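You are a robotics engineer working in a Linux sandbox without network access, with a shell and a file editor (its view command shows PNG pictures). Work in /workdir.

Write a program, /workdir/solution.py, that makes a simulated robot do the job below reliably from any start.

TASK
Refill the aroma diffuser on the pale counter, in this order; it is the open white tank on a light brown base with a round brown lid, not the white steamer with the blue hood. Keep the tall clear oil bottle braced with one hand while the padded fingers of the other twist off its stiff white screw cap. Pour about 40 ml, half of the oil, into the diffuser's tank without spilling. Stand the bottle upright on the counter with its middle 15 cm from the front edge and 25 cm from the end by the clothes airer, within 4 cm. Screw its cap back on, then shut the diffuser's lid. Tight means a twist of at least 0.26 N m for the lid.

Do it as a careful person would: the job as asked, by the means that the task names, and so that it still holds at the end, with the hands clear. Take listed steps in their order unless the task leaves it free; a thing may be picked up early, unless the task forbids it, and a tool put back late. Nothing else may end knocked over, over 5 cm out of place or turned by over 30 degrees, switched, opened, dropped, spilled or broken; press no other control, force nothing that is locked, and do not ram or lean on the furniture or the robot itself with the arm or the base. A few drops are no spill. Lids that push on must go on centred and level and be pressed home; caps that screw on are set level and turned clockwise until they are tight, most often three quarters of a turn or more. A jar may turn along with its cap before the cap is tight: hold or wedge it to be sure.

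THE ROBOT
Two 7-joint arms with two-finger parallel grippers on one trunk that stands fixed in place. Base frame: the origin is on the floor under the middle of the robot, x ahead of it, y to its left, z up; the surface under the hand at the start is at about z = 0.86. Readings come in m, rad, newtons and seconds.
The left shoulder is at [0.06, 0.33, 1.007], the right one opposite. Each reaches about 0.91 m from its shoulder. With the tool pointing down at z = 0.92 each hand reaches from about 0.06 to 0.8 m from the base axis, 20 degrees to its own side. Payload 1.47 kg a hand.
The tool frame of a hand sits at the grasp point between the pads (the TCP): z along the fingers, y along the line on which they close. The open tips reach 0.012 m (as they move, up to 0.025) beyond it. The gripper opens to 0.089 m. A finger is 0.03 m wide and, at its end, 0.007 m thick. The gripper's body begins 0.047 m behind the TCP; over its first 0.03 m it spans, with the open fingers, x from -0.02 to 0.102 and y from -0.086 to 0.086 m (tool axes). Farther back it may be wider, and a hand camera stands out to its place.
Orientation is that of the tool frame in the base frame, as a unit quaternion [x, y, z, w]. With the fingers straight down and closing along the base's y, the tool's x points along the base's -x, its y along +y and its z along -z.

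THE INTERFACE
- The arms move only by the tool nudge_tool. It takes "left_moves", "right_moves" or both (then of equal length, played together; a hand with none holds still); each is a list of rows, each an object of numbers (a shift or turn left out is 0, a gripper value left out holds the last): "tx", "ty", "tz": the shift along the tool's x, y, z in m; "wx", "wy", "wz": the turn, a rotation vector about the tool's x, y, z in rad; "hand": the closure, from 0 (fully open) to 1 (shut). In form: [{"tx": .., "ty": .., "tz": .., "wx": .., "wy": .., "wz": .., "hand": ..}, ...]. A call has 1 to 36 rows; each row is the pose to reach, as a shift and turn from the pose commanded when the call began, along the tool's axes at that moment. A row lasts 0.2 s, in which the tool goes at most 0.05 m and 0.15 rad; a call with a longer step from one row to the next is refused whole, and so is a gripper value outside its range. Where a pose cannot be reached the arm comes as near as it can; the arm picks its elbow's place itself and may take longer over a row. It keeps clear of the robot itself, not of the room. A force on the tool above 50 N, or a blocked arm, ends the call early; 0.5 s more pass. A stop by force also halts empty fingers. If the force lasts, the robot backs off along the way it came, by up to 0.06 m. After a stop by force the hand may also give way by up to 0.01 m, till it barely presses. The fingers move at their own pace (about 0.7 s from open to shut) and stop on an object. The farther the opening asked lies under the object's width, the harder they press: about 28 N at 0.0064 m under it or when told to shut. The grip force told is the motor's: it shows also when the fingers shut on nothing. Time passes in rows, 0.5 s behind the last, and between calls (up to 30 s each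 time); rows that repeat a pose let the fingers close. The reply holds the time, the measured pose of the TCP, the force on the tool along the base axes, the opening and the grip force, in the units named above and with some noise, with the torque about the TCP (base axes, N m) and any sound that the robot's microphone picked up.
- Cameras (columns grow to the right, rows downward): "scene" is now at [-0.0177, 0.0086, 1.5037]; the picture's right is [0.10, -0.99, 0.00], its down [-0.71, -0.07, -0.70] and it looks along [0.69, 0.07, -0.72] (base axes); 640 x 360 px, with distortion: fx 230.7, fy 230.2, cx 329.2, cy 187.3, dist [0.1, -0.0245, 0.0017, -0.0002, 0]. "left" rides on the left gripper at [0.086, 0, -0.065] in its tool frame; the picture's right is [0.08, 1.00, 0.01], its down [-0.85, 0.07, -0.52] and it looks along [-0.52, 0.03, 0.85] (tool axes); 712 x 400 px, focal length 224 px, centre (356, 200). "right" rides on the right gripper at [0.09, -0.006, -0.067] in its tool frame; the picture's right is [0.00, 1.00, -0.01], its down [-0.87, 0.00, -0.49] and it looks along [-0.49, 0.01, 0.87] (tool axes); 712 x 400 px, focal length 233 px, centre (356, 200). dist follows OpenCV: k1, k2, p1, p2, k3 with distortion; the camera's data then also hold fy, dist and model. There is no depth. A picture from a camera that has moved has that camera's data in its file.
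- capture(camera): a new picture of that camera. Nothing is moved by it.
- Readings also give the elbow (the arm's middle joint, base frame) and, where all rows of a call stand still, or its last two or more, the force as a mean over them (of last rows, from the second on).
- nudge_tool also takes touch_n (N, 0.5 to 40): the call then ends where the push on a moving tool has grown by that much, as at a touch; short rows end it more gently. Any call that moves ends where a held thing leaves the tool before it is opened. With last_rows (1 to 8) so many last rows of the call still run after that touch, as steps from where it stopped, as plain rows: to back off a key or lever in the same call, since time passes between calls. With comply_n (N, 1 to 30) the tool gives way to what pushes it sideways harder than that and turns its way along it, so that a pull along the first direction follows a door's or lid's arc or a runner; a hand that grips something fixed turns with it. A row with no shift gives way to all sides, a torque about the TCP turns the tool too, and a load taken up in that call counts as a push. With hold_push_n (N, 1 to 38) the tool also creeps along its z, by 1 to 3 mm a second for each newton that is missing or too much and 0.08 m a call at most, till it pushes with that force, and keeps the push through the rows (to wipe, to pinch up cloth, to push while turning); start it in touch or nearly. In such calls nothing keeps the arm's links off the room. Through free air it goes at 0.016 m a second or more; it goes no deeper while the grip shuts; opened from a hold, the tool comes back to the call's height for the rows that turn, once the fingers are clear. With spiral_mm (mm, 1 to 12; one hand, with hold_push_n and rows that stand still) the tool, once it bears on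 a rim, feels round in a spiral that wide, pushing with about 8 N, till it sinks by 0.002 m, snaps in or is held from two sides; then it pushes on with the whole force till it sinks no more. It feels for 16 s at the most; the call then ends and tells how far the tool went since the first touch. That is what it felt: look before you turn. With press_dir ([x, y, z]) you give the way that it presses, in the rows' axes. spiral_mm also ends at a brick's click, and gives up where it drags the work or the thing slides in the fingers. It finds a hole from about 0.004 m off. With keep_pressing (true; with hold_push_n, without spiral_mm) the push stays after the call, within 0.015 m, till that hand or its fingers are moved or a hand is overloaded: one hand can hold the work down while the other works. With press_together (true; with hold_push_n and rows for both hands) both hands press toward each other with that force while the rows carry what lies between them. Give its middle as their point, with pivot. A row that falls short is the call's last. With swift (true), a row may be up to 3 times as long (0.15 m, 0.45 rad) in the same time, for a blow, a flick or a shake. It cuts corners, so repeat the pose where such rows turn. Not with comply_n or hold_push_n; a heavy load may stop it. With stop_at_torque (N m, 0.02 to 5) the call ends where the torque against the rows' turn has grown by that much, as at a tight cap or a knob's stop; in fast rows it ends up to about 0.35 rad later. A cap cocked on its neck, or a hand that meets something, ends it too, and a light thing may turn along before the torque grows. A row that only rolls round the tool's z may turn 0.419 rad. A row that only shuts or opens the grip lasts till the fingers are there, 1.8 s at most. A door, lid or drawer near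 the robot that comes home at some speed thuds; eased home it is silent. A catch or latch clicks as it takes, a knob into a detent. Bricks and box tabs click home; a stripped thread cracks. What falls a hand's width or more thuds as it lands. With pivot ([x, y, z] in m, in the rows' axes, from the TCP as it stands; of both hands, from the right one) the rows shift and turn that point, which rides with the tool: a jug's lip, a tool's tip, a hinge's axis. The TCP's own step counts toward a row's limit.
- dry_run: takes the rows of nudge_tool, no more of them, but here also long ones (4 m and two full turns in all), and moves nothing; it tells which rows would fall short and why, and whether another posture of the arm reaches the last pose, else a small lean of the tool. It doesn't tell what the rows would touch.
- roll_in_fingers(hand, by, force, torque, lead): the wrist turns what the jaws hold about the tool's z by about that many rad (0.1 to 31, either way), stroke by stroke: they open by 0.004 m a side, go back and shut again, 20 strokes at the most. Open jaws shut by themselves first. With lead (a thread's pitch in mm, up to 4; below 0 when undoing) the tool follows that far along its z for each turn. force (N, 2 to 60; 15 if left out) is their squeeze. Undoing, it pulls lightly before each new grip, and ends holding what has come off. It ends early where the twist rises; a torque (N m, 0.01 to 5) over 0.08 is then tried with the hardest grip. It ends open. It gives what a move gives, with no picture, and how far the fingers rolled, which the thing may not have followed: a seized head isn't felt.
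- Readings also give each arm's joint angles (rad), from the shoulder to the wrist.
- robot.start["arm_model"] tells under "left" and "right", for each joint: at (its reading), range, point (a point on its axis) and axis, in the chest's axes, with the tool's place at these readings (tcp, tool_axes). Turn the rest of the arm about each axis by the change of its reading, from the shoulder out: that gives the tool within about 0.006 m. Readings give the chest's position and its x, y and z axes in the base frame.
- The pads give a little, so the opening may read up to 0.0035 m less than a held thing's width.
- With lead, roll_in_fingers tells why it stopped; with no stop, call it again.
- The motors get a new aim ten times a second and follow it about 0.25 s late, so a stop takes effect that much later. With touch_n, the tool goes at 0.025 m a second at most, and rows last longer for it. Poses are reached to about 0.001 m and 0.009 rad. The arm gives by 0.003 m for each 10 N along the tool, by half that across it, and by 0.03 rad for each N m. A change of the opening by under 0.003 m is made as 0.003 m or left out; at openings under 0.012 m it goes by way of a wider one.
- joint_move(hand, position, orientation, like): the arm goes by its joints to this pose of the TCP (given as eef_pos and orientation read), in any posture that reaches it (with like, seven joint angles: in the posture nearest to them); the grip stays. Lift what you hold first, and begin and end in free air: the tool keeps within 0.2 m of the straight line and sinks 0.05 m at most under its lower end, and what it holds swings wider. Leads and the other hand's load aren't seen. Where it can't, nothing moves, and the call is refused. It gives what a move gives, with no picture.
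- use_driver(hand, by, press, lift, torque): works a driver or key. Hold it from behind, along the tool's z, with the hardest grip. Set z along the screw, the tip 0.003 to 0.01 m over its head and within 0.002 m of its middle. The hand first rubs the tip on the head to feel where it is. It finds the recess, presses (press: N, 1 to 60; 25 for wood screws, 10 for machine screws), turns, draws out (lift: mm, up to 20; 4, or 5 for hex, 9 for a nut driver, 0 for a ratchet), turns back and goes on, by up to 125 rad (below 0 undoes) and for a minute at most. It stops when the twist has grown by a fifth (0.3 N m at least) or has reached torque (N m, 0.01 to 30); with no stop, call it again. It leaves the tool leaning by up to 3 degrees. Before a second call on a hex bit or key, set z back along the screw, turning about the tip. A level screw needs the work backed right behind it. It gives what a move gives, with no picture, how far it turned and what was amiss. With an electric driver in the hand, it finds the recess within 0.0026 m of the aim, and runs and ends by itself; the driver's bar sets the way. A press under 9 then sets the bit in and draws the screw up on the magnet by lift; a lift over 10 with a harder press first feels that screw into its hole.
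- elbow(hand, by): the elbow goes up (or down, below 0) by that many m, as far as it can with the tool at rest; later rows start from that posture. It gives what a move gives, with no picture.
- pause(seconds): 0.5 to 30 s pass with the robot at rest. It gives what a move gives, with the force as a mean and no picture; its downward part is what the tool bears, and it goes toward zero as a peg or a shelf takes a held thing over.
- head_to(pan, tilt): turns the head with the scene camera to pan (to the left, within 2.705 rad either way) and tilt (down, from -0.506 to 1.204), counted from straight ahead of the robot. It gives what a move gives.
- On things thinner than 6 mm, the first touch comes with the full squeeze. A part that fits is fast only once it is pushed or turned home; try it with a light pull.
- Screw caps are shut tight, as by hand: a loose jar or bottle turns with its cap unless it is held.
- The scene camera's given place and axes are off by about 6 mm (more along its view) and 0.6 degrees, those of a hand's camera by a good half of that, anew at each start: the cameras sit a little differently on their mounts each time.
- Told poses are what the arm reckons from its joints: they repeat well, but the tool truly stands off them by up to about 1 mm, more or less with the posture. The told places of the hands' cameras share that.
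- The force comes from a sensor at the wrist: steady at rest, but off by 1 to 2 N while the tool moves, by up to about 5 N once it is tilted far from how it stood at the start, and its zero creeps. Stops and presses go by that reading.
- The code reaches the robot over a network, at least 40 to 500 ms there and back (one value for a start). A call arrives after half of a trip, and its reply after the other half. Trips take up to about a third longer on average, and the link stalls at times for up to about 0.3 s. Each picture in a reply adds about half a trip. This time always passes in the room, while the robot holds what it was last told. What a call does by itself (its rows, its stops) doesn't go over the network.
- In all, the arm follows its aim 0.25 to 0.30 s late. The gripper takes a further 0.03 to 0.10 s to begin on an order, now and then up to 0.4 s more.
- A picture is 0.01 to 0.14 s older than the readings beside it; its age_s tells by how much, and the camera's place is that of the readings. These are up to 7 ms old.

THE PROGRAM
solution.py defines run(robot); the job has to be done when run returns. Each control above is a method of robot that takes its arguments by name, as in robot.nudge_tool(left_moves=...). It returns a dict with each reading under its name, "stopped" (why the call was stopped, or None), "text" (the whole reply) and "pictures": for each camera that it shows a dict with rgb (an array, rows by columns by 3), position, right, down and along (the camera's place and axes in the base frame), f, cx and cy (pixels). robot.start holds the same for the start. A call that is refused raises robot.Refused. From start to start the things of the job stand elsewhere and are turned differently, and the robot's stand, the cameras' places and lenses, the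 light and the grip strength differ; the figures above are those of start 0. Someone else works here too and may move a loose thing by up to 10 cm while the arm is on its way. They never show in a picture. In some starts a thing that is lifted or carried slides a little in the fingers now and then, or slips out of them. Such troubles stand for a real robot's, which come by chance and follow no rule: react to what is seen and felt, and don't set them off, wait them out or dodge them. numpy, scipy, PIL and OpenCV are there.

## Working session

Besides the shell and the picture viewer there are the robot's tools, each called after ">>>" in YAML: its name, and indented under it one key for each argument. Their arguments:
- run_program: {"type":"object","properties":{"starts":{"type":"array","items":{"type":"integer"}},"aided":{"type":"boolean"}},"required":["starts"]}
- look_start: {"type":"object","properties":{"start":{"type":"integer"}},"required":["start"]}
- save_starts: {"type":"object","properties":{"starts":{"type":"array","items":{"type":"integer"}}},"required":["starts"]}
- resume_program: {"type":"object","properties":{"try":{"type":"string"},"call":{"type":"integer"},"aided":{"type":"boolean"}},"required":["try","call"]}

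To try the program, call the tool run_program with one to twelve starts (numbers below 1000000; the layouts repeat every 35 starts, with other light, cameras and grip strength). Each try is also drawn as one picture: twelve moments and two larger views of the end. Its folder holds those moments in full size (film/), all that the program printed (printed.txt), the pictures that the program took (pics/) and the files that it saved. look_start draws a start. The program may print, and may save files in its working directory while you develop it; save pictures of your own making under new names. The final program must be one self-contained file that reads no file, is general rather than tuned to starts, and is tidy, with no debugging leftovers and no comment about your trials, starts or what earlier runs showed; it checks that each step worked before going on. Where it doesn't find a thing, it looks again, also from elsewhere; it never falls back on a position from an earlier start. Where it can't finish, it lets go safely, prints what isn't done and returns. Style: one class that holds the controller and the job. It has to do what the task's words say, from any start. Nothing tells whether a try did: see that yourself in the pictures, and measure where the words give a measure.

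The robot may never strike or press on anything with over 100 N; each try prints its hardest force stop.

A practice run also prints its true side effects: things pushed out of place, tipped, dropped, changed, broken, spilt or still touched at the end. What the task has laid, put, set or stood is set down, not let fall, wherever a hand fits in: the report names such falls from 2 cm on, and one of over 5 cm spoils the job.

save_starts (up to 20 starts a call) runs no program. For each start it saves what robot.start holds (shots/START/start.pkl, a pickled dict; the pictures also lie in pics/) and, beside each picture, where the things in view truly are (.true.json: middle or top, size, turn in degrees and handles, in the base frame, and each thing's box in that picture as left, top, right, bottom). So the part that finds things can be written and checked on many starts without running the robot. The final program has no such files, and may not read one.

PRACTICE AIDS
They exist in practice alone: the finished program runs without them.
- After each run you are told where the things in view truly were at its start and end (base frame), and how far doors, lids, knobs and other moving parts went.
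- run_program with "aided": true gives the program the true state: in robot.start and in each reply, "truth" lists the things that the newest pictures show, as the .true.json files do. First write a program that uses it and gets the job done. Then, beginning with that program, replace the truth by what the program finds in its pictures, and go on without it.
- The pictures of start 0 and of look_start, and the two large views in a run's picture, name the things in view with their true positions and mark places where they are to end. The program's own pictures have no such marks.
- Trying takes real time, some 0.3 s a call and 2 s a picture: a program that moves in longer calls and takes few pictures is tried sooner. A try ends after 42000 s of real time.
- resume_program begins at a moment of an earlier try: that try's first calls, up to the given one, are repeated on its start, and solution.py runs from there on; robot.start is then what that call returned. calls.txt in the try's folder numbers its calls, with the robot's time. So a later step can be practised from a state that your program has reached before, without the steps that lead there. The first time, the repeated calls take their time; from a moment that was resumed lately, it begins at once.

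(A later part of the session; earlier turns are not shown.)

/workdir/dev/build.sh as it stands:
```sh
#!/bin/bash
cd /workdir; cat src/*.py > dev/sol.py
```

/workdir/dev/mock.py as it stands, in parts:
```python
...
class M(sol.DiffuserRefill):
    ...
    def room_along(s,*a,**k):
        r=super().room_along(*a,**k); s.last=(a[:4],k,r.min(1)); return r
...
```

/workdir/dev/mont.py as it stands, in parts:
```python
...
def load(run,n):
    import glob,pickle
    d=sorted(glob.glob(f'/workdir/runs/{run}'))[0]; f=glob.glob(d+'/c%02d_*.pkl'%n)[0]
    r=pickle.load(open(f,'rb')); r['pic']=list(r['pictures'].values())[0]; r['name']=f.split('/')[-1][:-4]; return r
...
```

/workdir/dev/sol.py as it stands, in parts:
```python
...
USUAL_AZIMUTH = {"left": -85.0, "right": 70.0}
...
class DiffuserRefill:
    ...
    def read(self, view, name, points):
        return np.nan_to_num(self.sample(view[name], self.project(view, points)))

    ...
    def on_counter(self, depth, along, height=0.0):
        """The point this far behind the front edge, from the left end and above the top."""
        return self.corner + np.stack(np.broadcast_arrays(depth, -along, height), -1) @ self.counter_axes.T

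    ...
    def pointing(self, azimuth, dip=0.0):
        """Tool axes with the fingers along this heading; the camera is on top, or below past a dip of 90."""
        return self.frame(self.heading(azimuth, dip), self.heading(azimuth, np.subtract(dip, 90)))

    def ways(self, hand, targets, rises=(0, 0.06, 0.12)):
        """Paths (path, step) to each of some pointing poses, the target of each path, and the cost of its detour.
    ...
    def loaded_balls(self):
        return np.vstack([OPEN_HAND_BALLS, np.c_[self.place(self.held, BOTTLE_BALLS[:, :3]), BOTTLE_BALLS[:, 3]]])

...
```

```bash
cd /workdir; cat src/00_head.py src/05_init.py src/58_oil.py src/60_pour.py
```

```text
"""Refill the aroma diffuser: uncap the oil, pour half of it, stand and cap the bottle, shut the lid.

The left hand holds the bottle from the side and pours; the right hand works the cap from above.
Things are found by fitting their shapes to the pictures. Lengths are in m, angles in degrees
unless they go to the robot, and volumes in ml. A pose is a pair (position, rotation matrix).
"""
import cv2
import numpy as np
from scipy.ndimage import gaussian_filter
from scipy.optimize import least_squares, minimize
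from scipy.spatial.transform import Rotation, Slerp

UP = np.array([0.0, 0.0, 1.0])
HANDS = ("left", "right")
CAMERAS = ("scene", *HANDS)
ROW_TIME = 0.2

# Edges of a finger, measured from its pad in tool axes: both ends and the way out of the finger.
FINGER_EDGES = (((0.011, 0, 0.0115), (-0.011, 0, 0.0115), (0, -1, 0)),
                ((-0.014, 0, 0.009), (-0.014, 0, -0.016), (0, -1, 0)),
                ((0.014, 0.0015, 0.0115), (0.014, 0.0055, 0.0115), (0, 0, 1)),
                ((0.014, 0.0077, 0.01), (0.014, 0.0077, 0.001), (0, 1, 0)))

# Balls (x, y, z, radius) that hold a gripper with its camera, and its open fingers.
HAND_BALLS = np.array([(0, 0.022, -0.075, 0.031), (0, -0.022, -0.075, 0.031), (0, 0, -0.125, 0.044), (0, 0, -0.19, 0.042),
                       (0, 0, -0.25, 0.046), (0.05, 0, -0.095, 0.018), (0.09, 0, -0.078, 0.024)])
OPEN_HAND_BALLS = np.vstack([HAND_BALLS] + [[(0, 0.046 * s, 0, 0.016), (0, 0.055 * s, -0.028, 0.018),
                                             (0, 0.064 * s, -0.055, 0.022)] for s in (-1, 1)])
FOREARM_RADII = (0.048, 0.048, 0.052, 0.06, 0.075, 0.048, 0.048)
SHUT_HAND_BALLS = np.vstack([HAND_BALLS, (0, 0.034, -0.042, 0.019), (0, -0.034, -0.042, 0.019)])
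SHUT_TIP, TIP_HALF = 0.025, 0.014
RIGHT_POSTURE = (0.2, -0.6, -0.3, 2.1, 0.7, 1.4, -1.4)
ARM_SPAN, STRAIGHT_ELBOW = 0.66, 0.55
TRUNK_RADIUS = 0.06

# The furniture, measured from the counter's front left corner.
COUNTER_HEIGHT = 0.86
COUNTER_THICKNESS = 0.035
WALL_DEPTH = 0.59
SHELF = (0.42, 0.37, 0.51)
AIRER_GAP = 0.28
GOAL = (0.15, 0.25)
CAP_SPOT = (0.16, 0.41)
POSTS = {"left": (0.17, 0.15, 0.25, 10), "right": (0.17, 0.64, 0.31, 22)}
USUAL_AZIMUTH = {"left": -85.0, "right": 70.0}
DRAW_BACK = {"left": 0.085, "right": 0.05}

# The bottle, measured from the middle of its foot.
BODY_HALF = 0.0374
BODY_SQUARENESS = 3.15
INNER_HALF, INNER_FLOOR = 0.0357, 0.003
RING_HEIGHT = 0.1085
BAND_HEIGHT = 0.0245
GRASP_HEIGHT = 0.065
BOTTLE_BALLS = np.array([(0, 0, z, radius) for z, radius in ((0.025, 0.045), (0.065, 0.044), (0.105, 0.044),
                                                             (0.145, 0.03), (0.175, 0.021), (0.2, 0.02))])
BOTTLE_PROFILE = ((0.122, 0.04), (0.17, 0.015), (0.186, 0.0185))
MOUTH_HEIGHT = 0.213
CAP_TOP = 0.216
CAP_RADIUS = 0.0185
CAP_GRIP_HEIGHT = 0.208
CAP_LENGTH = 0.03
CAP_LEAD, CAP_TORQUE = 3, 0.42

# The pour: the tilts to carry the bottle at and just short of the flow, and what it keeps at steeper ones.
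DOSE, DOSE_TOLERANCE = 40.0, 5.0
CARRY_TILT, POUR_START = 72.0, 92.0
EMPTY_TILT, KEPT_PER_DEGREE = 111.0, 6.6

# The diffuser, measured from the middle of its foot, and its lid, measured from the hinge.
RIM_HEIGHT = 0.115
HINGE = np.array([0.056, 0.0, 0.116])
LID_OPEN = 95.0
LID_PROFILE = ((0.0, 0.054), (0.022, 0.054), (0.082, 0.007))
TAB_ROOT, TAB_END, TAB_BACK = 0.109, 0.128, 0.007
LID_TAB, LID_SHOULDER = np.array([(-0.118, 0, TAB_BACK), (-0.073, 0.037, 0.036)])


class DiffuserRefill:
    """The controller and the job."""

    def __init__(self, robot):
        self.robot = robot
        self.reading = robot.start
        self.random = np.random.default_rng(0)
        self.mounts = {hand: self.chain(self.inverse(self.camera_pose(robot.start["pictures"][hand])), self.pose(hand))
                       for hand in HANDS}
        self.camera_shift = {hand: np.zeros(3) for hand in HANDS}
        self.corner = self.counter_axes = self.diffuser = self.held = None
        self.neighbours, self.height_known = [], False
        self.neck_offset = np.zeros(3)
        self.cap_state, self.cap_turn = "tight", 0.0
        self.oil, self.oil_to_keep = 2 * DOSE, None
        self.ring = self.outline(BODY_HALF, RING_HEIGHT, BODY_SQUARENESS, 56)
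        self.label_lines = np.vstack([self.ring, self.outline(BODY_HALF, BAND_HEIGHT, BODY_SQUARENESS, 24)])
        self.diffuser_shape = (
            np.vstack([self.outline(half, z, 14.0, 16) for half, z in ((0.0645, 0.006), (0.0645, 0.038), (0.058, 0.046))]),
            np.vstack([self.outline(half, z, 4.0, 16) for half, z in ((0.05, 0.047), (0.05, RIM_HEIGHT))]),
            np.vstack([self.outline(radius, z, count=16) for z, radius in LID_PROFILE]) - [HINGE[0], 0, 0],
            self.grid([-TAB_END, -0.1], [-0.014, 0.014], [0.002, TAB_BACK]))

    # ------------------------------------------------------------------ the oil

    def gauge_oil(self, view):
        """The volume in the tilted bottle, from the oil's edge against the label; None where no edge shows."""
        up = self.bottle_pose()[1][2]
        wall = self.outline(INNER_HALF, 0, BODY_SQUARENESS, 120)
        lowest = np.min(wall @ up)
        rise = (wall @ up - lowest) / up[2]
        edge, tips = (wall - rise[:, None] * UP)[rise < 0.025], np.arange(0.035, 0.125, 0.0002)
        pixels = self.project(view, self.place(view["bottle"], edge + tips[:, None, None] * UP))
        yellow = np.nan_to_num(self.sample(view["raw_warm"] / 2 - view["raw_pink"], pixels))
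        yellow = np.clip(yellow - np.percentile(yellow[-200:], 40), 0, 0.2).mean(1)
        steps = yellow[:-20] - yellow[20:]
        if steps.max() < 0.04:
            return None
        across = np.arange(-0.0395, 0.04, 0.001)
        floor = self.grid(across, across, [0])
        floor = floor[np.linalg.norm(floor, BODY_SQUARENESS, 1) < INNER_HALF]
        return np.maximum(tips[steps.argmax() + 10] - INNER_FLOOR - (floor @ up - lowest) / up[2], 0).sum()

    def measure_oil(self):
        """Hold the bottle ready, let the oil settle and gauge it; what is expected counts as one more reading."""
        self.lift_bottle()
        self.travel("left", [self.chain(self.ready_pose(), self.inverse(self.held))], speed=0.12, spin=30)
        self.reading = self.robot.pause(seconds=1.5)
        volumes = [self.gauge_oil(self.check_hold()) for _ in range(2)]
        self.oil = np.median([self.oil] + [volume for volume in volumes if volume is not None])

    # ------------------------------------------------------------------ pouring

    def pour_poses(self, plans, tilts):
        """Bottle poses (plan, step) with the mouth over the tank.

        A plan is (azimuth of the pour, the bottle's yaw from that, the mouth's height over the rim,
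        its shifts away from the lid and short of the middle, and the bow of the way there in x, y, z).
        """
        toward, tilts = self.heading(plans[:, :1]), np.asarray(tilts, float)[None]
        axes = self.turn(np.cross(UP, toward), tilts) @ self.turn(UP, plans[:, :1] + plans[:, 1:2])
        rim = self.place(self.diffuser_poses(self.diffuser)[0], [-1, 0, 0] * plans[:, None, 3:4] + RIM_HEIGHT * UP)
        away = np.maximum(POUR_START - tilts, 0)[..., None] * 0.002
        mouth = rim + (plans[:, None, 2:3] + away) * UP - (plans[:, None, 4:5] + away) * toward
        return mouth - MOUTH_HEIGHT * axes[..., 2], axes

    def pour_course(self, plans, tilts, steps=9):
        """Bottle poses (plan, step) from the present one, tilted straight ahead, to the tank and through these tilts."""
        share, bottle = np.arange(1, steps + 1) / steps, self.bottle_pose()
        first = self.azimuth(bottle[1][:, 2])
        pour = first + (plans[:, :1] - first) * share
        axes = self.turn(np.cross(UP, self.heading(pour)), CARRY_TILT) @ self.turn(UP, pour + plans[:, 1:2] * share)
        grasp = GRASP_HEIGHT * UP, np.eye(3)
        start, end = self.chain(bottle, grasp)[0], self.chain(self.pour_poses(plans, [CARRY_TILT]), grasp)[0]
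        way = start + (end - start) * share[:, None] + plans[:, None, 5:] * np.sin(np.pi * share)[:, None]
        carried = way - GRASP_HEIGHT * axes[..., 2], axes
        return [np.concatenate(parts, 1) for parts in zip(carried, self.pour_poses(plans, tilts))]

    def plan_pour(self):
        """The plan that leaves room for hand and bottle and keeps the mouth low over the tank's middle."""
        def room(plans, first=0):
            paths = self.chain(self.pour_course(plans, [POUR_START, 107]), self.inverse(self.held))
            return self.rate_paths("left", paths, self.loaded_balls(), self.neighbours, first=first)

        def score(plans, first=0):
            plans[:, 2:5] = np.clip(plans[:, 2:5], [0.042, 0, 0.008], [0.1, 0.014, 0.022])
            return (np.minimum(room(plans, first), 0.02) - plans[:, 2:5] @ [0.15, 0.4, 0] - 0.4 * np.abs(plans[:, 4] - 0.012)
                    - 0.01 * np.linalg.norm(plans[:, 5:], axis=1) - 5e-5 * np.abs(self.wrap(plans[:, 1], 90)))

        plans = self.grid(np.arange(-170, 130, 10), np.arange(-105, 106, 15), [0.045, 0.09], [0.008], [0.014], [0], [0], [0])
        plans[:, 0] -= plans[:, 1]
        bows = self.grid([0], [0], [0], [0], [0], [0, -0.07, -0.14], [0, -0.08, 0.08, 0.16], [0.01, 0.06, 0.11])
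        values, found = score(plans, -3), []
        for _ in range(8):
            plan = plans[values.argmax()]
            values[np.abs(plans[:, :2] - plan[:2]).max(1) < 20] = -np.inf
            plan, _ = self.search(lambda rows: score(rows, -3), plan, [8, 10, 0.015, 0.005, 0.004, 0, 0, 0], 8, 64)
            plan = plan + bows[score(plan + bows).argmax()]
            found.append(self.search(score, plan, [2, 3, 0.004, 0.002, 0.002, 0.03, 0.03, 0.02], 8, 64))
            if found[-1][1] > 0.01:
                break
        plan = max(found, key=lambda pair: pair[1])[0][None]
        return plan, room(plan)[0]

    def loaded_balls(self):
        return np.vstack([OPEN_HAND_BALLS, np.c_[self.place(self.held, BOTTLE_BALLS[:, :3]), BOTTLE_BALLS[:, 3]]])

    def carry(self, poses, spin):
        """Move the held bottle through these poses; gives those of the hand."""
        course = [self.chain(pose, self.inverse(self.held)) for pose in poses]
        self.follow("left", course, 0.12, spin)
        return course

    def ready_pose(self):
        """The bottle in the free air over the front of the counter, tilted straight ahead."""
        axes = self.turn(UP, USUAL_AZIMUTH["left"]) @ self.turn([0, 1, 0], CARRY_TILT)
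        return self.on_counter(0.14, 0.26, 0.2) - GRASP_HEIGHT * axes[:, 2], axes

    def pour_oil(self):
        """Gauge the oil, pour, and gauge again until enough has gone."""
        self.measure_oil()
        if self.oil_to_keep is None:
            self.oil_to_keep = self.oil - (DOSE + self.oil / 2) / 2
        tilt, tipped = EMPTY_TILT - self.oil_to_keep / KEPT_PER_DEGREE, True
        for _ in range(5):
            if self.oil < self.oil_to_keep + DOSE_TOLERANCE:
                return
            self.raise_left_elbow()
            false_alarm = not self.update_diffuser(("scene", "right")) and not tipped
            tipped = self.visit_tank(tilt, watchful=not false_alarm)
            self.measure_oil()
            if tipped:
                tilt += np.clip((self.oil - self.oil_to_keep - DOSE_TOLERANCE) / KEPT_PER_DEGREE, 0.2, 2)
        raise RuntimeError("too little oil has gone into the tank")

    def visit_tank(self, tilt, watchful):
        """Carry the bottle to the tank, tip it to this tilt and bring it back the way it came.

        Gives False, with nothing poured, if the bottle slid far in the fingers or the diffuser moved meanwhile.
        """
        plan, room = self.plan_pour()
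        if room < -0.005:
            raise RuntimeError("there is no room to pour")
        way = list(zip(*(part[0] for part in self.pour_course(plan, [82, POUR_START, tilt]))))
        mouth, passed = self.place(self.held, MOUTH_HEIGHT * UP), [self.pose("left")]
        try:
            for leg, spin in ((way[:5], 30), (way[5:-3], 30), (way[-3:-1], 20)):
                passed += self.carry(leg, spin)
                self.check_hold()
                slid = np.linalg.norm(self.place(self.held, MOUTH_HEIGHT * UP) - mouth) > 0.015
                if slid or (watchful and self.diffuser_seems_moved()):
                    return False
            self.tip(*way[-2:])
            return True
        finally:
            self.follow("left", passed[::-1], 0.12, 25)

    def tip(self, ready, pouring):
        self.oil = self.oil_to_keep
        self.carry([pouring], 6)
        self.reading = self.robot.pause(seconds=1.6)
        self.carry([ready], 25)

    def stand_bottle(self):
        """Stand the open bottle at its place; a fallen cap is taken out of the way first."""
        if not self.holds_cap():
            self.fetch_cap()
        self.brace_at_goal()

    def brace_at_goal(self):
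        """Set the bottle down at its place, let it settle on its foot and hold it again."""
        self.set_bottle_down()
        self.grip("left", 0.0)
        self.grip("left", 1.0)
        self.held = self.held[0], self.frame([1, 0, 0], UP)
        self.check_hold()
        foot, axes = self.bottle_pose()
        if not self.holds_bottle() or np.linalg.norm(foot - self.on_counter(*GOAL)) > 0.02 or axes[2, 2] < 0.998:
            raise RuntimeError("the bottle does not stand at its place")

    def set_bottle_down(self):
        axes = self.pointing(USUAL_AZIMUTH["left"])
        self.travel("left", [(self.on_counter(*GOAL, 0.025) - axes @ self.held[0], axes)], speed=0.1, spin=30)
        self.raise_left_elbow()
        if not self.shift("left", -0.04 * UP, speed=0.01, touch=4):
            raise RuntimeError("the bottle did not meet the counter")
```

```bash
cd /workdir; cat dev/mock2.py; cat dev/mock.py
```

```text
from mock import *
import io,contextlib
what=sys.argv[1]; seed=int(sys.argv[2])
for n in [int(a) for a in sys.argv[3:]] or range(35):
    if not truth(n): continue
    rng=np.random.default_rng([seed,n])
    K,T=truejob(n); b=Bot(K.robot.start); J=b.J=M(b); J.log=[]; b.nb=list(K.neighbours)
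    for k in('corner','counter_axes','diffuser','neighbours'): setattr(J,k,getattr(K,k))
    foot=np.array(T['diffuser oil bottle']['centre'])-[0,0,.1065]; yaw=T['diffuser oil bottle']['yaw']; D=J.diffuser.copy()
    for _ in range(200):
        d=J.heading(rng.uniform(0,360))*rng.uniform(.05,.1)
        if what=='b':
            if J.room_distance((foot+d+.06*UP)[None],J.neighbours)[0]>.055 and J.room_distance((foot+d+.17*UP)[None],J.neighbours)[0]>.03: foot=foot+d; yaw+=rng.uniform(-20,20); break
        else:
            if what=='r': d=rng.uniform(-.03,.03,3)*[1,1,0]; yaw=rng.uniform(0,90)
            J.diffuser=D+np.r_[d,rng.uniform(-15,15)*(12 if what=='r' else 1),0,0,0]; P=np.vstack(J.diffuser_parts(J.diffuser))
            if ((P-J.corner)@J.counter_axes)[:,0].max()<.59 and min(np.linalg.norm((P-p)[:,:2],axis=1).min()-r for p,r,_ in J.neighbours+[(foot,.05,0)])>.01: break
    J.bot=foot,yaw; ok=True
    try:
        with contextlib.redirect_stdout(sys.stdout if os.environ.get('V') else io.StringIO()): J.run()
    except RuntimeError as e: J.log.append(str(e)); ok=False; os.environ.get('V') and print(traceback.format_exc(),J.why(),J.reading['right_joint angles'])
    if not ok or min(b.worst.values())<0: print(what,seed,n,d[:2],'Rdist %.2f'%np.linalg.norm(foot[:2]-[.06,-.33]),list(b.worst.values()),str(J.log).replace(' ','')[-130:])
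print('end')
# kinematic mock: checks planning/motion logic with true places, no pictures
from mont import *; from lay import *; import time,sol,traceback
from scipy.spatial.transform import Rotation as Rot
np.set_printoptions(precision=2,suppress=True,linewidth=200); UP=np.array([0,0,1.])
class Bot:
    class Refused(Exception): pass
    def __init__(s,st): s.start=st; s.r={k:v for k,v in st.items() if k!='pictures'}; s.t=0; s.worst={}
    def nudge_tool(s,touch_n=None,**kw):
        (k,rows),=kw.items(); h=k.split('_')[0]; J=s.J; assert len(rows)<=36
        A=np.array([[r.get(c,0) for c in('tx','ty','tz','wx','wy','wz')] for r in rows]); R=Rot.from_rotvec(np.vstack([[0,0,0],A[:,3:]]))
        assert np.linalg.norm(np.diff(np.vstack([[0,0,0],A[:,:3]]),axis=0),axis=1).max()<=.05 and (R[:-1].inv()*R[1:]).magnitude().max()<=(.15 if np.abs(A[:,:5]).max()>0 else .419)
        P=J.chain(J.pose(h),(A[:,:3],R[1:].as_matrix())); fa,sp=J.trace_arm(h,(P[0][None],P[1][None])); q=J.dbg[-1]
        room=J.rate_paths(h,(P[0][None],P[1][None]),J.loaded_balls()[np.r_[:13,14:19]] if h=='left' and J.held is not None else sol.HAND_BALLS,s.nb)[0]
        who=[f.name for f in traceback.extract_stack() if f.filename.endswith('sol.py')][1]
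        s.worst[who]=min(s.worst.get(who,99),int(room*1e3))
        if room<-.002 and os.environ.get('V'): print('   ',who,h,int(room*1e3),J.why())
        (p,Rm),_,_=J.arm_frames(h,q); s.r=dict(s.r); s.r.update({h+'_eef_pos':p[0],h+'_orientation':Rot.from_matrix(Rm[0]).as_quat(),h+'_joint angles':q[0],'stopped':None})
        if 'hand' in rows[-1]: s.r[h+'_grip_width']=max(.089*(1-rows[-1]['hand']),.066 if h=='left' else .037)
        if touch_n and touch_n<=5 and who!='shut_lid': s.r['stopped']='the force on the tool changed'
        s.t+=.2*len(rows)+.7; return s.r
    def elbow(s,hand,by):
        J=s.J; lo,hi=np.transpose(s.start['arm_model'][hand]['range']); P=J.pose(hand); P=(P[0][None,None],P[1][None,None])
        for _ in range(40):
            q=np.array(s.r[hand+'_joint angles'])[None]; tool,pt,ln=J.arm_frames(hand,q)
            n=np.linalg.svd(np.concatenate([np.cross(ln,tool[0][:,None]-pt),ln],2)[0].T)[2][-1]; g=np.cross(ln[0,:3],pt[0,3]-pt[0,:3])[:,2]@n[:3]
            q2=q[0]+n*np.clip(g*10,-.1,.1)
            if np.min([q2-lo,hi-q2])<.05: break
            s.r=J.reading=dict(s.r,**{hand+'_joint angles':q2}); J.trace_arm(hand,P); s.r[hand+'_joint angles']=J.dbg[-1][0]
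        s.t+=2; return s.r
    def roll_in_fingers(s,**k): s.t+=30; return {**s.r,'stopped':'come off, rose to the torque','fingers rolled':4}
    def pause(s,seconds): s.t+=seconds; return s.r
class M(sol.DiffuserRefill):
    def look(s,c): return None
    def arm_frames(s,h,q): s.qs.append(q); return super().arm_frames(h,q)
    def trace_arm(s,h,P):
        s.qs=[]; r=super().trace_arm(h,P); s.dbg=s.qs[3::4]; return r
    def gauge_oil(s,v): return None
    def diffuser_seems_moved(s): return False
    def inspect_lid(s):
        super().inspect_lid(); s.n=getattr(s,'n',0)+1; return s.n>1
    def check_bottle_place(s): pass
    def attempt(s,step): step()
    def room_along(s,*a,**k):
        r=super().room_along(*a,**k); s.last=(a[:4],k,r.min(1)); return r
    def rate_paths(s,*a,**k):
        r=super().rate_paths(*a,**k); s.last=(a,k,r)
        if os.environ.get('V') and len(r)>1 and r.max()<.01 and 'plan_pour' not in [f.name for f in traceback.extract_stack()]: print('  plan',a[0],len(r),int(r.max()*1e3),s.why())
        return r
    def why(s):
        (h,P,balls,things),k,r=s.last; i=r.argmax(); P=(P[0][i:i+1],P[1][i:i+1]); fa,sp=s.trace_arm(h,P); f=k.get('first',0)
        c=np.concatenate([P[0][:,:,None]+balls[:,:3]@P[1].swapaxes(2,3),fa],2)[0,f:]; d=s.room_distance(c,things,k.get('lid',True))-np.r_[balls[:,3],.048,.048,.052,.06,.075,.048,.048]
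        if sp[0,f:].min()<d.min(): j=sp[0,f:].argmin(); return 'spare',int(j),len(c),s.dbg[f:][j][0]
        j,b=np.unravel_index(d.argmin(),d.shape); return 'ball',int(b if b<len(balls) else b-len(balls)+100),int(j),(c[j,b]-s.corner)@s.counter_axes,s.dbg[f:][j][0]
    def survey(s):
        for h in('right','left'): s.follow(h,[s.post(h)])
        s.raise_left_elbow()
    def find_diffuser(s,*a,**k): return 0
    def find_bottle(s,*a,**k): return s.bot
    def fit_held(s,v,g): return g,1
    def plan_pour(s):
        r=super().plan_pour(); s.log.append(('pour',int(r[1]*1e3),(r[0][0]*[1,1,1e3,1e3,1e3,1e2,1e2,1e2]).round().astype(int).tolist())); return r
    def plan_lid(s):
        r=super().plan_lid(); s.log.append((r[1],int(r[0]*1e3),int(s.wrap(s.azimuth(r[2][0][:,1])+90-s.diffuser[3])),int(np.degrees(np.arcsin(-r[2][0][2,2]))),'S'*int(r[2][1][1]!=0))); return r
    def grip(s,h,c):
        if h=='right' and s.held is None and len(s.neighbours)==2:
            if c: s.g=s.pose(h)
            else: p,R=s.pose(h); d=(p-s.g[0])*[1,1,0]; a=s.azimuth(R[:,0])-s.azimuth(s.g[1][:,0]); s.bot=(s.bot[0]+d,s.bot[1]+a); s.log.append(('reset',(d[:2]*100).round().tolist(),int(s.wrap(a))))
        return super().grip(h,c)
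if __name__=='__main__':
  for n in [int(a) for a in sys.argv[1:]] or range(35):
    if not truth(n): continue
    K,T=truejob(n); b=Bot(K.robot.start); J=b.J=M(b); J.log=[]; b.nb=list(K.neighbours)
    for k in('corner','counter_axes','diffuser','neighbours'): setattr(J,k,getattr(K,k))
    J.bot=np.array(T['diffuser oil bottle']['centre'])-[0,0,.1065],T['diffuser oil bottle']['yaw']
    try: J.run()
    except RuntimeError as e: J.log.append(str(e))
    print(n,int(b.t),list(b.worst.values()),str(J.log).replace(' ',''))
```

```bash
cd /workdir/dev; ./build.sh; for a in "r 2 14" "r 4 14" "d 1 7" "r 3 4"; do V=1 python mock2.py $a 2>&1 | grep -v '^    \(self\|J\.\|raise\|def\|trouble\|return\|with\)\|\^' | tail -14 | cut -c1-260; done
```

```text
  plan left 5 -124 ('spare', 5, 12, array([ 0.13,  1.39, -0.19,  0.47,  1.62,  2.05, -1.9 ]))
Traceback (most recent call last):
  File "/workdir/dev/mock2.py", line 20, in <module>
  File "/workdir/dev/sol.py", line 1389, in run
  File "/workdir/dev/mock.py", line 42, in attempt
  File "/workdir/dev/sol.py", line 1096, in screw_cap_on
  File "/workdir/dev/sol.py", line 1070, in seat_cap
  File "/workdir/dev/sol.py", line 717, in travel
RuntimeError: the right hand has no room to move
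 ('spare', 11, 12, array([ 3.05, -0.79, -1.75,  1.04, -0.81,  1.82, -1.21])) [ 2.11 -0.57 -1.39  1.49 -0.56  1.73 -2.85]
r 2 14 [0.01 0.03] Rdist 0.58 [59, 19, 40, 21, 4] [('reset',[-4.0,-4.0],-35),('pour',22,[-25,-90,42,0,12,0,0,0]),'therighthandhasnoroomtomove']
end
  plan left 5 6 ('ball', 9, 8, array([ 0.24, -0.32,  0.07]), array([ 0.55,  0.33, -0.07,  2.37,  2.66,  1.18, -2.92]))
Traceback (most recent call last):
  File "/workdir/dev/mock2.py", line 20, in <module>
  File "/workdir/dev/sol.py", line 1389, in run
  File "/workdir/dev/mock.py", line 42, in attempt
  File "/workdir/dev/sol.py", line 1096, in screw_cap_on
  File "/workdir/dev/sol.py", line 1070, in seat_cap
  File "/workdir/dev/sol.py", line 717, in travel
RuntimeError: the right hand has no room to move
 ('spare', 11, 12, array([ 3.05, -0.79, -1.76,  1.04, -0.8 ,  1.82, -1.21])) [ 2.08 -0.48 -1.45  1.5  -0.48  1.69 -2.94]
r 4 14 [-0.01 -0.01] Rdist 0.58 [59, 19, 22, 21, 4] [('reset',[-8.0,-0.0],-14),('pour',21,[-32,-90,42,0,12,0,0,0]),'therighthandhasnoroomtomove']
end
  plan left 5 0 ('spare', 10, 12, array([ 0.14,  0.39,  0.45,  2.3 ,  2.63,  1.06, -3.05]))
Traceback (most recent call last):
  File "/workdir/dev/mock2.py", line 20, in <module>
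  File "/workdir/dev/sol.py", line 1389, in run
  File "/workdir/dev/mock.py", line 42, in attempt
  File "/workdir/dev/sol.py", line 1096, in screw_cap_on
  File "/workdir/dev/sol.py", line 1070, in seat_cap
  File "/workdir/dev/sol.py", line 717, in travel
RuntimeError: the right hand has no room to move
 ('spare', 11, 12, array([ 3.05, -0.63, -1.84,  1.21, -0.61,  1.71, -1.2 ])) [ 1.75 -0.63 -1.03  1.73 -0.54  1.74 -2.38]
d 1 7 [-0.05  0.06] Rdist 0.52 [59, 18, 59, 19, 4] [('reset',[-4.0,-0.0],-38),('pour',20,[25,-8,42,0,13,0,0,0]),'therighthandhasnoroomtomove']
end
  plan left 5 -56 ('ball', 9, 7, array([ 0.38, -0.33,  0.08]), array([-0.29,  0.58,  0.38,  1.96,  1.22,  1.58, -2.48]))
Traceback (most recent call last):
  File "/workdir/dev/mock2.py", line 20, in <module>
  File "/workdir/dev/sol.py", line 1389, in run
  File "/workdir/dev/mock.py", line 42, in attempt
  File "/workdir/dev/sol.py", line 1250, in stand_bottle
  File "/workdir/dev/sol.py", line 1254, in brace_at_goal
  File "/workdir/dev/sol.py", line 1265, in set_bottle_down
  File "/workdir/dev/sol.py", line 717, in travel
RuntimeError: the left hand has no room to move
 ('spare', 5, 12, array([-1.65,  2.06,  2.  ,  2.78, -1.05,  1.34, -0.33])) [ 0.29 -0.32  0.09  1.86  0.03  1.6  -2.79]
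r 3 4 [-0.02 -0.02] Rdist 0.50 [59, 18, 52, 21] [('reset',[-8.0,-0.0],27),('pour',22,[40,0,42,0,12,0,0,0]),'thelefthandhasnoroomtomove']
end
```

```bash
cd /workdir/dev; cat > t32.py <<'E'
import sys; sys.argv=['x']+sys.argv[1:]
import mock
from mock import *
old=M.set_bottle_down
def sbd(s):
    print('q',np.array(s.reading['left_joint angles']))
    axes = s.pointing(sol.USUAL_AZIMUTH["left"])
    P,c,d=s.ways('left',[(s.on_counter(*sol.GOAL, 0.025) - axes @ s.held[0], axes)])
    r=s.room_along('left',P,s.loaded_balls(),s.neighbours)
    if os.environ.get('W'):
      for j in range(12): print(int(r[0,j]*1e3),s.dbg[j][0])
    else: print('   ',int(r[0].min()*1e3),s.dbg[-1][0])
    old(s)
M.set_bottle_down=sbd
exec(open('mock2.py').read())
E
W=1 python t32.py r 3 4; python t32.py r 3 0 1 2 5 6 7 8 9 | cut -c1-150; python - <<'E'
import pickle,numpy as np
s=pickle.load(open('/workdir/shots/0/start.pkl','rb')); print(np.round(s['arm_model']['left']['range'],2).tolist())
E
```

```text
r 3 4 [-0.02 -0.02] Rdist 0.50 [59, 18, 52, 21] [('reset',[-8.0,-0.0],27),('pour',22,[40,0,42,0,12,0,0,0]),'thelefthandhasnoroomtomove']
end
end
[[-3.05, 3.05], [-2.02, 2.06], [-3.05, 3.05], [-0.05, 3.16], [-3.05, 3.05], [-1.66, 3.11], [-3.05, 3.05]]
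```

```bash
cd /workdir/dev; sed -i "s/print(/print(file=sys.stderr,*(/; s/joint angles'\]))/joint angles'])))/; s/s.dbg\[j\]\[0\])/s.dbg[j][0]))/; s/s.dbg\[-1\]\[0\])/s.dbg[-1][0]))/" t32.py; W=1 python t32.py r 3 4; python t32.py r 3 0 1 2 5 6 7 8 9 2>&1 | cut -c1-150
```

```text
r 3 4 [-0.02 -0.02] Rdist 0.50 [59, 18, 52, 21] [('reset',[-8.0,-0.0],27),('pour',22,[40,0,42,0,12,0,0,0]),'thelefthandhasnoroomtomove']
end
q [ 0.66 -0.48 -0.02  2.3   0.25  1.12 -0.92]
    5 [ 1.55 -0.61 -1.47  2.79  1.51  0.94 -2.76]
q [ 0.45 -0.46 -0.    2.25  0.29  1.2  -1.12]
    5 [ 0.89  0.02 -1.01  2.67  1.54  1.6  -2.68]
q [ 0.33 -0.55 -0.    2.31  0.3   1.27 -1.23]
    5 [ 0.79  0.01 -1.1   2.67  1.37  1.68 -2.69]
q [ 0.48 -0.45 -0.02  2.29  0.28  1.15 -1.12]
    5 [ 0.92  0.15 -1.04  2.66  1.59  1.7  -2.74]
q [ 0.53 -0.53  0.05  2.33  0.3   1.16 -1.01]
    5 [ 1.31 -0.34 -1.33  2.81  1.51  1.23 -2.73]
q [ 0.44 -0.36  0.    2.2   0.3   1.16 -1.15]
    5 [ 0.63  0.16 -0.73  2.58  1.61  1.67 -2.69]
q [ 0.48 -0.42  0.07  2.23  0.31  1.15 -1.03]
    5 [ 0.89 -0.01 -0.87  2.71  1.67  1.51 -2.71]
q [ 0.37 -0.59  0.    2.36  0.3   1.24 -1.19]
    5 [ 1.03 -0.05 -1.31  2.73  1.37  1.6  -2.71]
endq [-1.19  1.43  2.4   2.37 -0.8   1.67 -0.07]
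16 [-1.24  1.55  2.38  2.45 -0.84  1.61 -0.08]
6 [-1.29  1.67  2.35  2.53 -0.88  1.55 -0.11]
1 [-1.35  1.79  2.3   2.6  -0.93  1.5  -0.14]
0 [-1.42  1.92  2.23  2.66 -0.98  1.46 -0.18]
-41 [-1.5   2.06  2.14  2.72 -1.04  1.43 -0.23]
-111 [-1.65  2.06  2.    2.78 -1.05  1.34 -0.33]
-98 [-1.82  2.06  1.83  2.84 -1.03  1.21 -0.46]
-63 [-1.97  2.06  1.65  2.88 -1.01  1.11 -0.6 ]
-70 [-2.09  2.06  1.48  2.9  -0.99  1.04 -0.73]
-78 [-2.19  2.06  1.32  2.91 -0.97  0.99 -0.87]
-85 [-2.28  2.06  1.16  2.91 -0.95  0.97 -1.  ]
-91 [-2.34  2.06  1.02  2.89 -0.91  0.96 -1.13]
```

```bash
cd /workdir/dev; cat ed.py; grep -n "raise_left_elbow" ../src/*.py; cat ../src/50_take.py
```

```text
import glob
def sub(old,new,count=1):
    hits=[f for f in sorted(glob.glob('/workdir/src/*.py')) if old in open(f).read()]
    n=sum(open(f).read().count(old) for f in hits)
    assert n==count or (count==0 and n),(n,old[:70])
    for f in hits: s=open(f).read(); open(f,'w').write(s.replace(old,new))
def method(name,new):
    import re
    for f in sorted(glob.glob('/workdir/src/*.py')):
        s=open(f).read(); m=re.search(r'^(    @\w+\n)?    def %s\(.*?(?=^    (@|def |# ---)|^\ndef |\Z)'%name,s,re.S|re.M)
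        if m: open(f,'w').write(s[:m.start()]+(new.strip('\n')+'\n\n' if new else '')+s[m.end():]); return
    assert 0,name
../src/45_motion.py:114:                self.raise_left_elbow()
../src/45_motion.py:124:    def raise_left_elbow(self):
../src/50_take.py:19:        self.raise_left_elbow()
../src/60_pour.py:77:            self.raise_left_elbow()
../src/60_pour.py:133:        self.raise_left_elbow()
    # ------------------------------------------------------------------ looking round

    def survey(self):
        """Calibrate the hand cameras, then find the counter and what stands on it."""
        views = [self.make_view(*pair) for pair in self.robot.start["pictures"].items()]
        for view in views:
            if view["camera"] in HANDS:
                self.calibrate_camera(view)
        pan, tilt = self.reading["head pan, tilt"]
        for glance in (0.4, -0.4, None):
            if self.fit_counter(views, COUNTER_HEIGHT) > 0.1:
                break
            if glance is None:
                raise RuntimeError("the counter's corner was not found")
            self.reading = self.robot.head_to(pan=pan + glance, tilt=tilt + 0.15)
            views.append(self.look("scene"))
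        for hand in HANDS[::-1]:
            self.follow(hand, [self.post(hand)])
        self.raise_left_elbow()
        self.face_the_work()
        later = [self.look(camera) for camera in CAMERAS]
        self.fit_counter(views + later, COUNTER_HEIGHT)
        self.neighbours = self.find_neighbours(views + later)
        self.find_diffuser(later)

    def face_the_work(self):
        pan = np.radians(self.azimuth(self.on_counter(0.35, 0.35)))
        self.reading = self.robot.head_to(pan=float(pan), tilt=0.8)

    def best_diffuser(self, views, guesses):
        return max((self.fit_diffuser(views, guess) for guess in [*guesses, self.spot_diffuser(views)]),
                   key=lambda pair: pair[1])

    def find_diffuser(self, views, lid_angles=()):
        """Find the diffuser where it was last seen, also with its lid at other angles, or open anywhere else."""
        known = [] if self.diffuser is None else [self.with_lid(angle) for angle in (self.diffuser[4], *lid_angles)]
        for pan in (None, 0.3, -0.3):
            if pan is not None:
                self.reading = self.robot.head_to(pan=pan, tilt=0.7)
                views = [self.look("scene"), self.look("right")]
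            state, match = self.best_diffuser(views, known)
            if match > 0.4:
                self.diffuser = state
                return
        raise RuntimeError("the diffuser was not found")

    def differs(self, state):
        """Whether a state is too far from the diffuser's for both to be the same."""
        return np.linalg.norm(state[:2] - self.diffuser[:2]) > 0.02 or abs(self.wrap(state[3] - self.diffuser[3])) > 15

    def update_diffuser(self, cameras):
        """Find the diffuser anew in a clear view; tells whether it has moved."""
        known = self.diffuser
        self.find_diffuser([self.look(camera) for camera in cameras])
        if self.differs(known):
            return True
        self.diffuser = known
        return False

    def diffuser_seems_moved(self):
        """Whether the diffuser, which an arm may partly hide, shows clearly better somewhere else."""
        views = [self.look("scene"), self.look("right")]
        state, match = self.best_diffuser(views, [self.diffuser])
        return self.differs(state) and match > max(self.fit_diffuser(views, self.diffuser, 0)[1] + 0.1, 0.3)

    def find_bottle(self, last=None):
        """Foot and yaw of the standing bottle; the left camera alone tells them best once it is near."""
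        for attempt in range(3):
            close = self.look("left")
            found = None if last is None else self.bottle_near(close, last)
            if found:
                return found
            views = [close, self.look("scene"), self.look("right")]
            place, match = self.spot_bottle(views)
            found = self.bottle_near(close, place)
            if found or match > 0.38:
                return found or self.fit_bottle(views, place, 0.3)[:2]
            if attempt == 0:
                for hand in HANDS:
                    self.withdraw(hand)
            elif attempt == 1:
                self.travel("left", [(self.on_counter(0.2, 0.25, 0.3), self.pointing(-80, 25))])
        raise RuntimeError("the bottle was not found standing")

    def bottle_near(self, view, place):
        """Foot and yaw of the bottle if a view shows it from close by at about this place."""
        if np.linalg.norm(view["position"] - place) > 0.36:
            return None
        foot, yaw, match = self.fit_bottle([view], place)
        return (foot, yaw) if match > 0.25 else None

    # ------------------------------------------------------------------ taking the bottle

    def approach_poses(self, foot, azimuth):
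        """The left hand's stations on its way to the bottle; the last is the grasp."""
        grasp, between = foot + GRASP_HEIGHT * UP, (azimuth - 85) / 2
        return [(grasp - back * self.heading(a) + rise * UP, self.pointing(a))
                for a, back, rise in ((between, 0.17, 0.1), (azimuth, 0.125, 0.04), (azimuth, 0.08, 0), (azimuth, 0.001, 0))]

    def above_cap(self, foot, twist=0.0, rise=0.0):
        return foot + (CAP_GRIP_HEIGHT + rise) * UP, self.pointing(USUAL_AZIMUTH["right"] + twist, 90)

    def rate_grasps(self, feet, azimuths):
        """The room for the left hand to take the bottle at these places from these sides."""
        ways = self.routes("left", [self.approach_poses(*pair) for pair in zip(feet, azimuths)], 3)
        return self.rate_paths("left", ways, OPEN_HAND_BALLS, self.neighbours)

    def reaches_cap(self, feet):
        """Whether the right hand gets above the cap of the bottle at each of these places."""
        tops = self.routes("right", [[self.above_cap(foot, rise=0.05)] for foot in feet])
        return self.rate_paths("right", tops, HAND_BALLS, self.neighbours, first=-1) > 0.013

    def choose_grasp(self, foot, yaw, limit):
        """The left hand's azimuth, its skew against the bottle's flat sides, up to a limit, and its room."""
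        skews = np.arange(-limit, limit + 1, 4)
        azimuths = self.wrap(yaw + 90, 90) - 90 + skews
        room = self.rate_grasps([foot] * len(skews), azimuths)
        best = np.argmax(np.minimum(room, 0.015) - 0.008 * np.abs(skews) / limit)
        return azimuths[best], skews[best], room[best]

    def take_bottle(self):
        """Close the left hand on two flat sides of the bottle, looking anew at each station on the way."""
        for hand in HANDS:
            self.withdraw(hand)
        station, seen, resets = 0, None, 0
        for _ in range(16):
            foot, yaw = self.find_bottle(seen)
            if station and np.linalg.norm(foot - seen) > 0.025:
                self.shift("left", 0.04 * UP - 0.05 * self.pose("left")[1][:, 2])
                station = 0
                continue
            seen, self.corner[2] = foot, foot[2]
            if station == 0:
                azimuth, skew, room = self.choose_grasp(foot, yaw, 8)
                if room < 0.01:
                    if resets < 3 and self.reaches_cap([foot])[0]:
                        self.make_room(foot, yaw)
                        resets += 1
                        continue
                    azimuth, skew, room = self.choose_grasp(foot, yaw, 36)
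                if room < 0:
                    raise RuntimeError("there is no room to take the bottle")
            azimuth += self.wrap(yaw + skew - azimuth, 90)
            poses = self.approach_poses(foot, azimuth)
            if station < len(poses) - 1:
                self.follow("left", [poses[station]], 0.12)
                station += 1
            else:
                return self.close_on_bottle(poses[-1], (foot, self.turn(UP, azimuth - skew)))
        raise RuntimeError("the hand does not get to the bottle")

    def close_on_bottle(self, grasp, bottle):
        if self.follow("left", [(self.place(grasp, -0.06 * UP), grasp[1]), grasp], touch=8):
            raise RuntimeError("the left hand met something on its way")
        self.grip("left", 1.0)
        foot, axes = self.chain(self.inverse(self.pose("left")), bottle)
        held, match = self.fit_held(self.look("left"), (foot * [1, 0, 1], axes))
        if not self.holds_bottle() or match < 0.3:
            raise RuntimeError("the fingers missed the bottle")
        self.held, self.height_known = held, True

    def holds_bottle(self):
        return 0.05 < self.width("left") < 0.082

    def check_hold(self):
        """See how the bottle sits in the fingers now; gives the view."""
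        view = self.look("left")
        held, match = self.fit_held(view, self.held)
        if match > 0.3:
            self.held = held
        return view

    def bottle_stands(self):
        return self.bottle_pose()[0][2] < self.corner[2] + 0.012

    def lift_bottle(self):
        if self.bottle_stands():
            self.shift("left", 0.04 * UP, speed=0.04)
        self.check_hold()

    def bottle_pose(self):
        return self.chain(self.pose("left"), self.held)

    def bottle_columns(self):
        """The held bottle as upright things (place, radius, height) that the arms keep off."""
        foot = self.bottle_pose()[0]
        return [(foot, radius, foot[2] - self.corner[2] + top) for radius, top in ((0.045, 0.15), (0.024, CAP_TOP))]

    def make_room(self, foot, yaw):
        """Stand the shut bottle so that the left hand can get at it."""
        options = self.grid(np.arange(-0.12, 0.05, 0.04), np.arange(-0.12, 0.13, 0.04), [-100, -88, -76])
        feet = foot + options * [1, 1, 0]
        depth = (feet - self.corner) @ self.counter_axes[:, 0]
        room = np.min([self.rate_grasps(feet, options[:, 2]), depth - 0.08, np.where(self.reaches_cap(feet), 0.018, -1),
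                       self.room_distance(feet + 0.09 * UP, self.neighbours) - 0.06], 0)
        best = np.argmax(room - 0.05 * np.linalg.norm(options[:, :2], axis=1) - 1e-4 * np.abs(options[:, 2] + 88))
        self.move_by_cap(foot, feet[best], self.wrap(options[best, 2] - yaw, 90))

    def move_by_cap(self, foot, goal, twist):
        """With the right hand on its cap, lift the shut bottle a little and stand it elsewhere."""
        self.travel("right", [self.above_cap(foot, -twist / 2, 0.05)])
        if np.linalg.norm(self.find_bottle()[0] - foot) < 0.015:
            self.follow("right", [self.above_cap(foot, -twist / 2)], 0.05)
            self.grip("right", 1.0)
        if self.holds_cap():
            self.follow("right", [self.above_cap(foot, -twist / 2, 0.008), self.above_cap(goal, twist / 2, 0.008)], 0.06, 25)
            self.shift("right", -0.012 * UP, speed=0.008, touch=4)
        self.withdraw("right")
```

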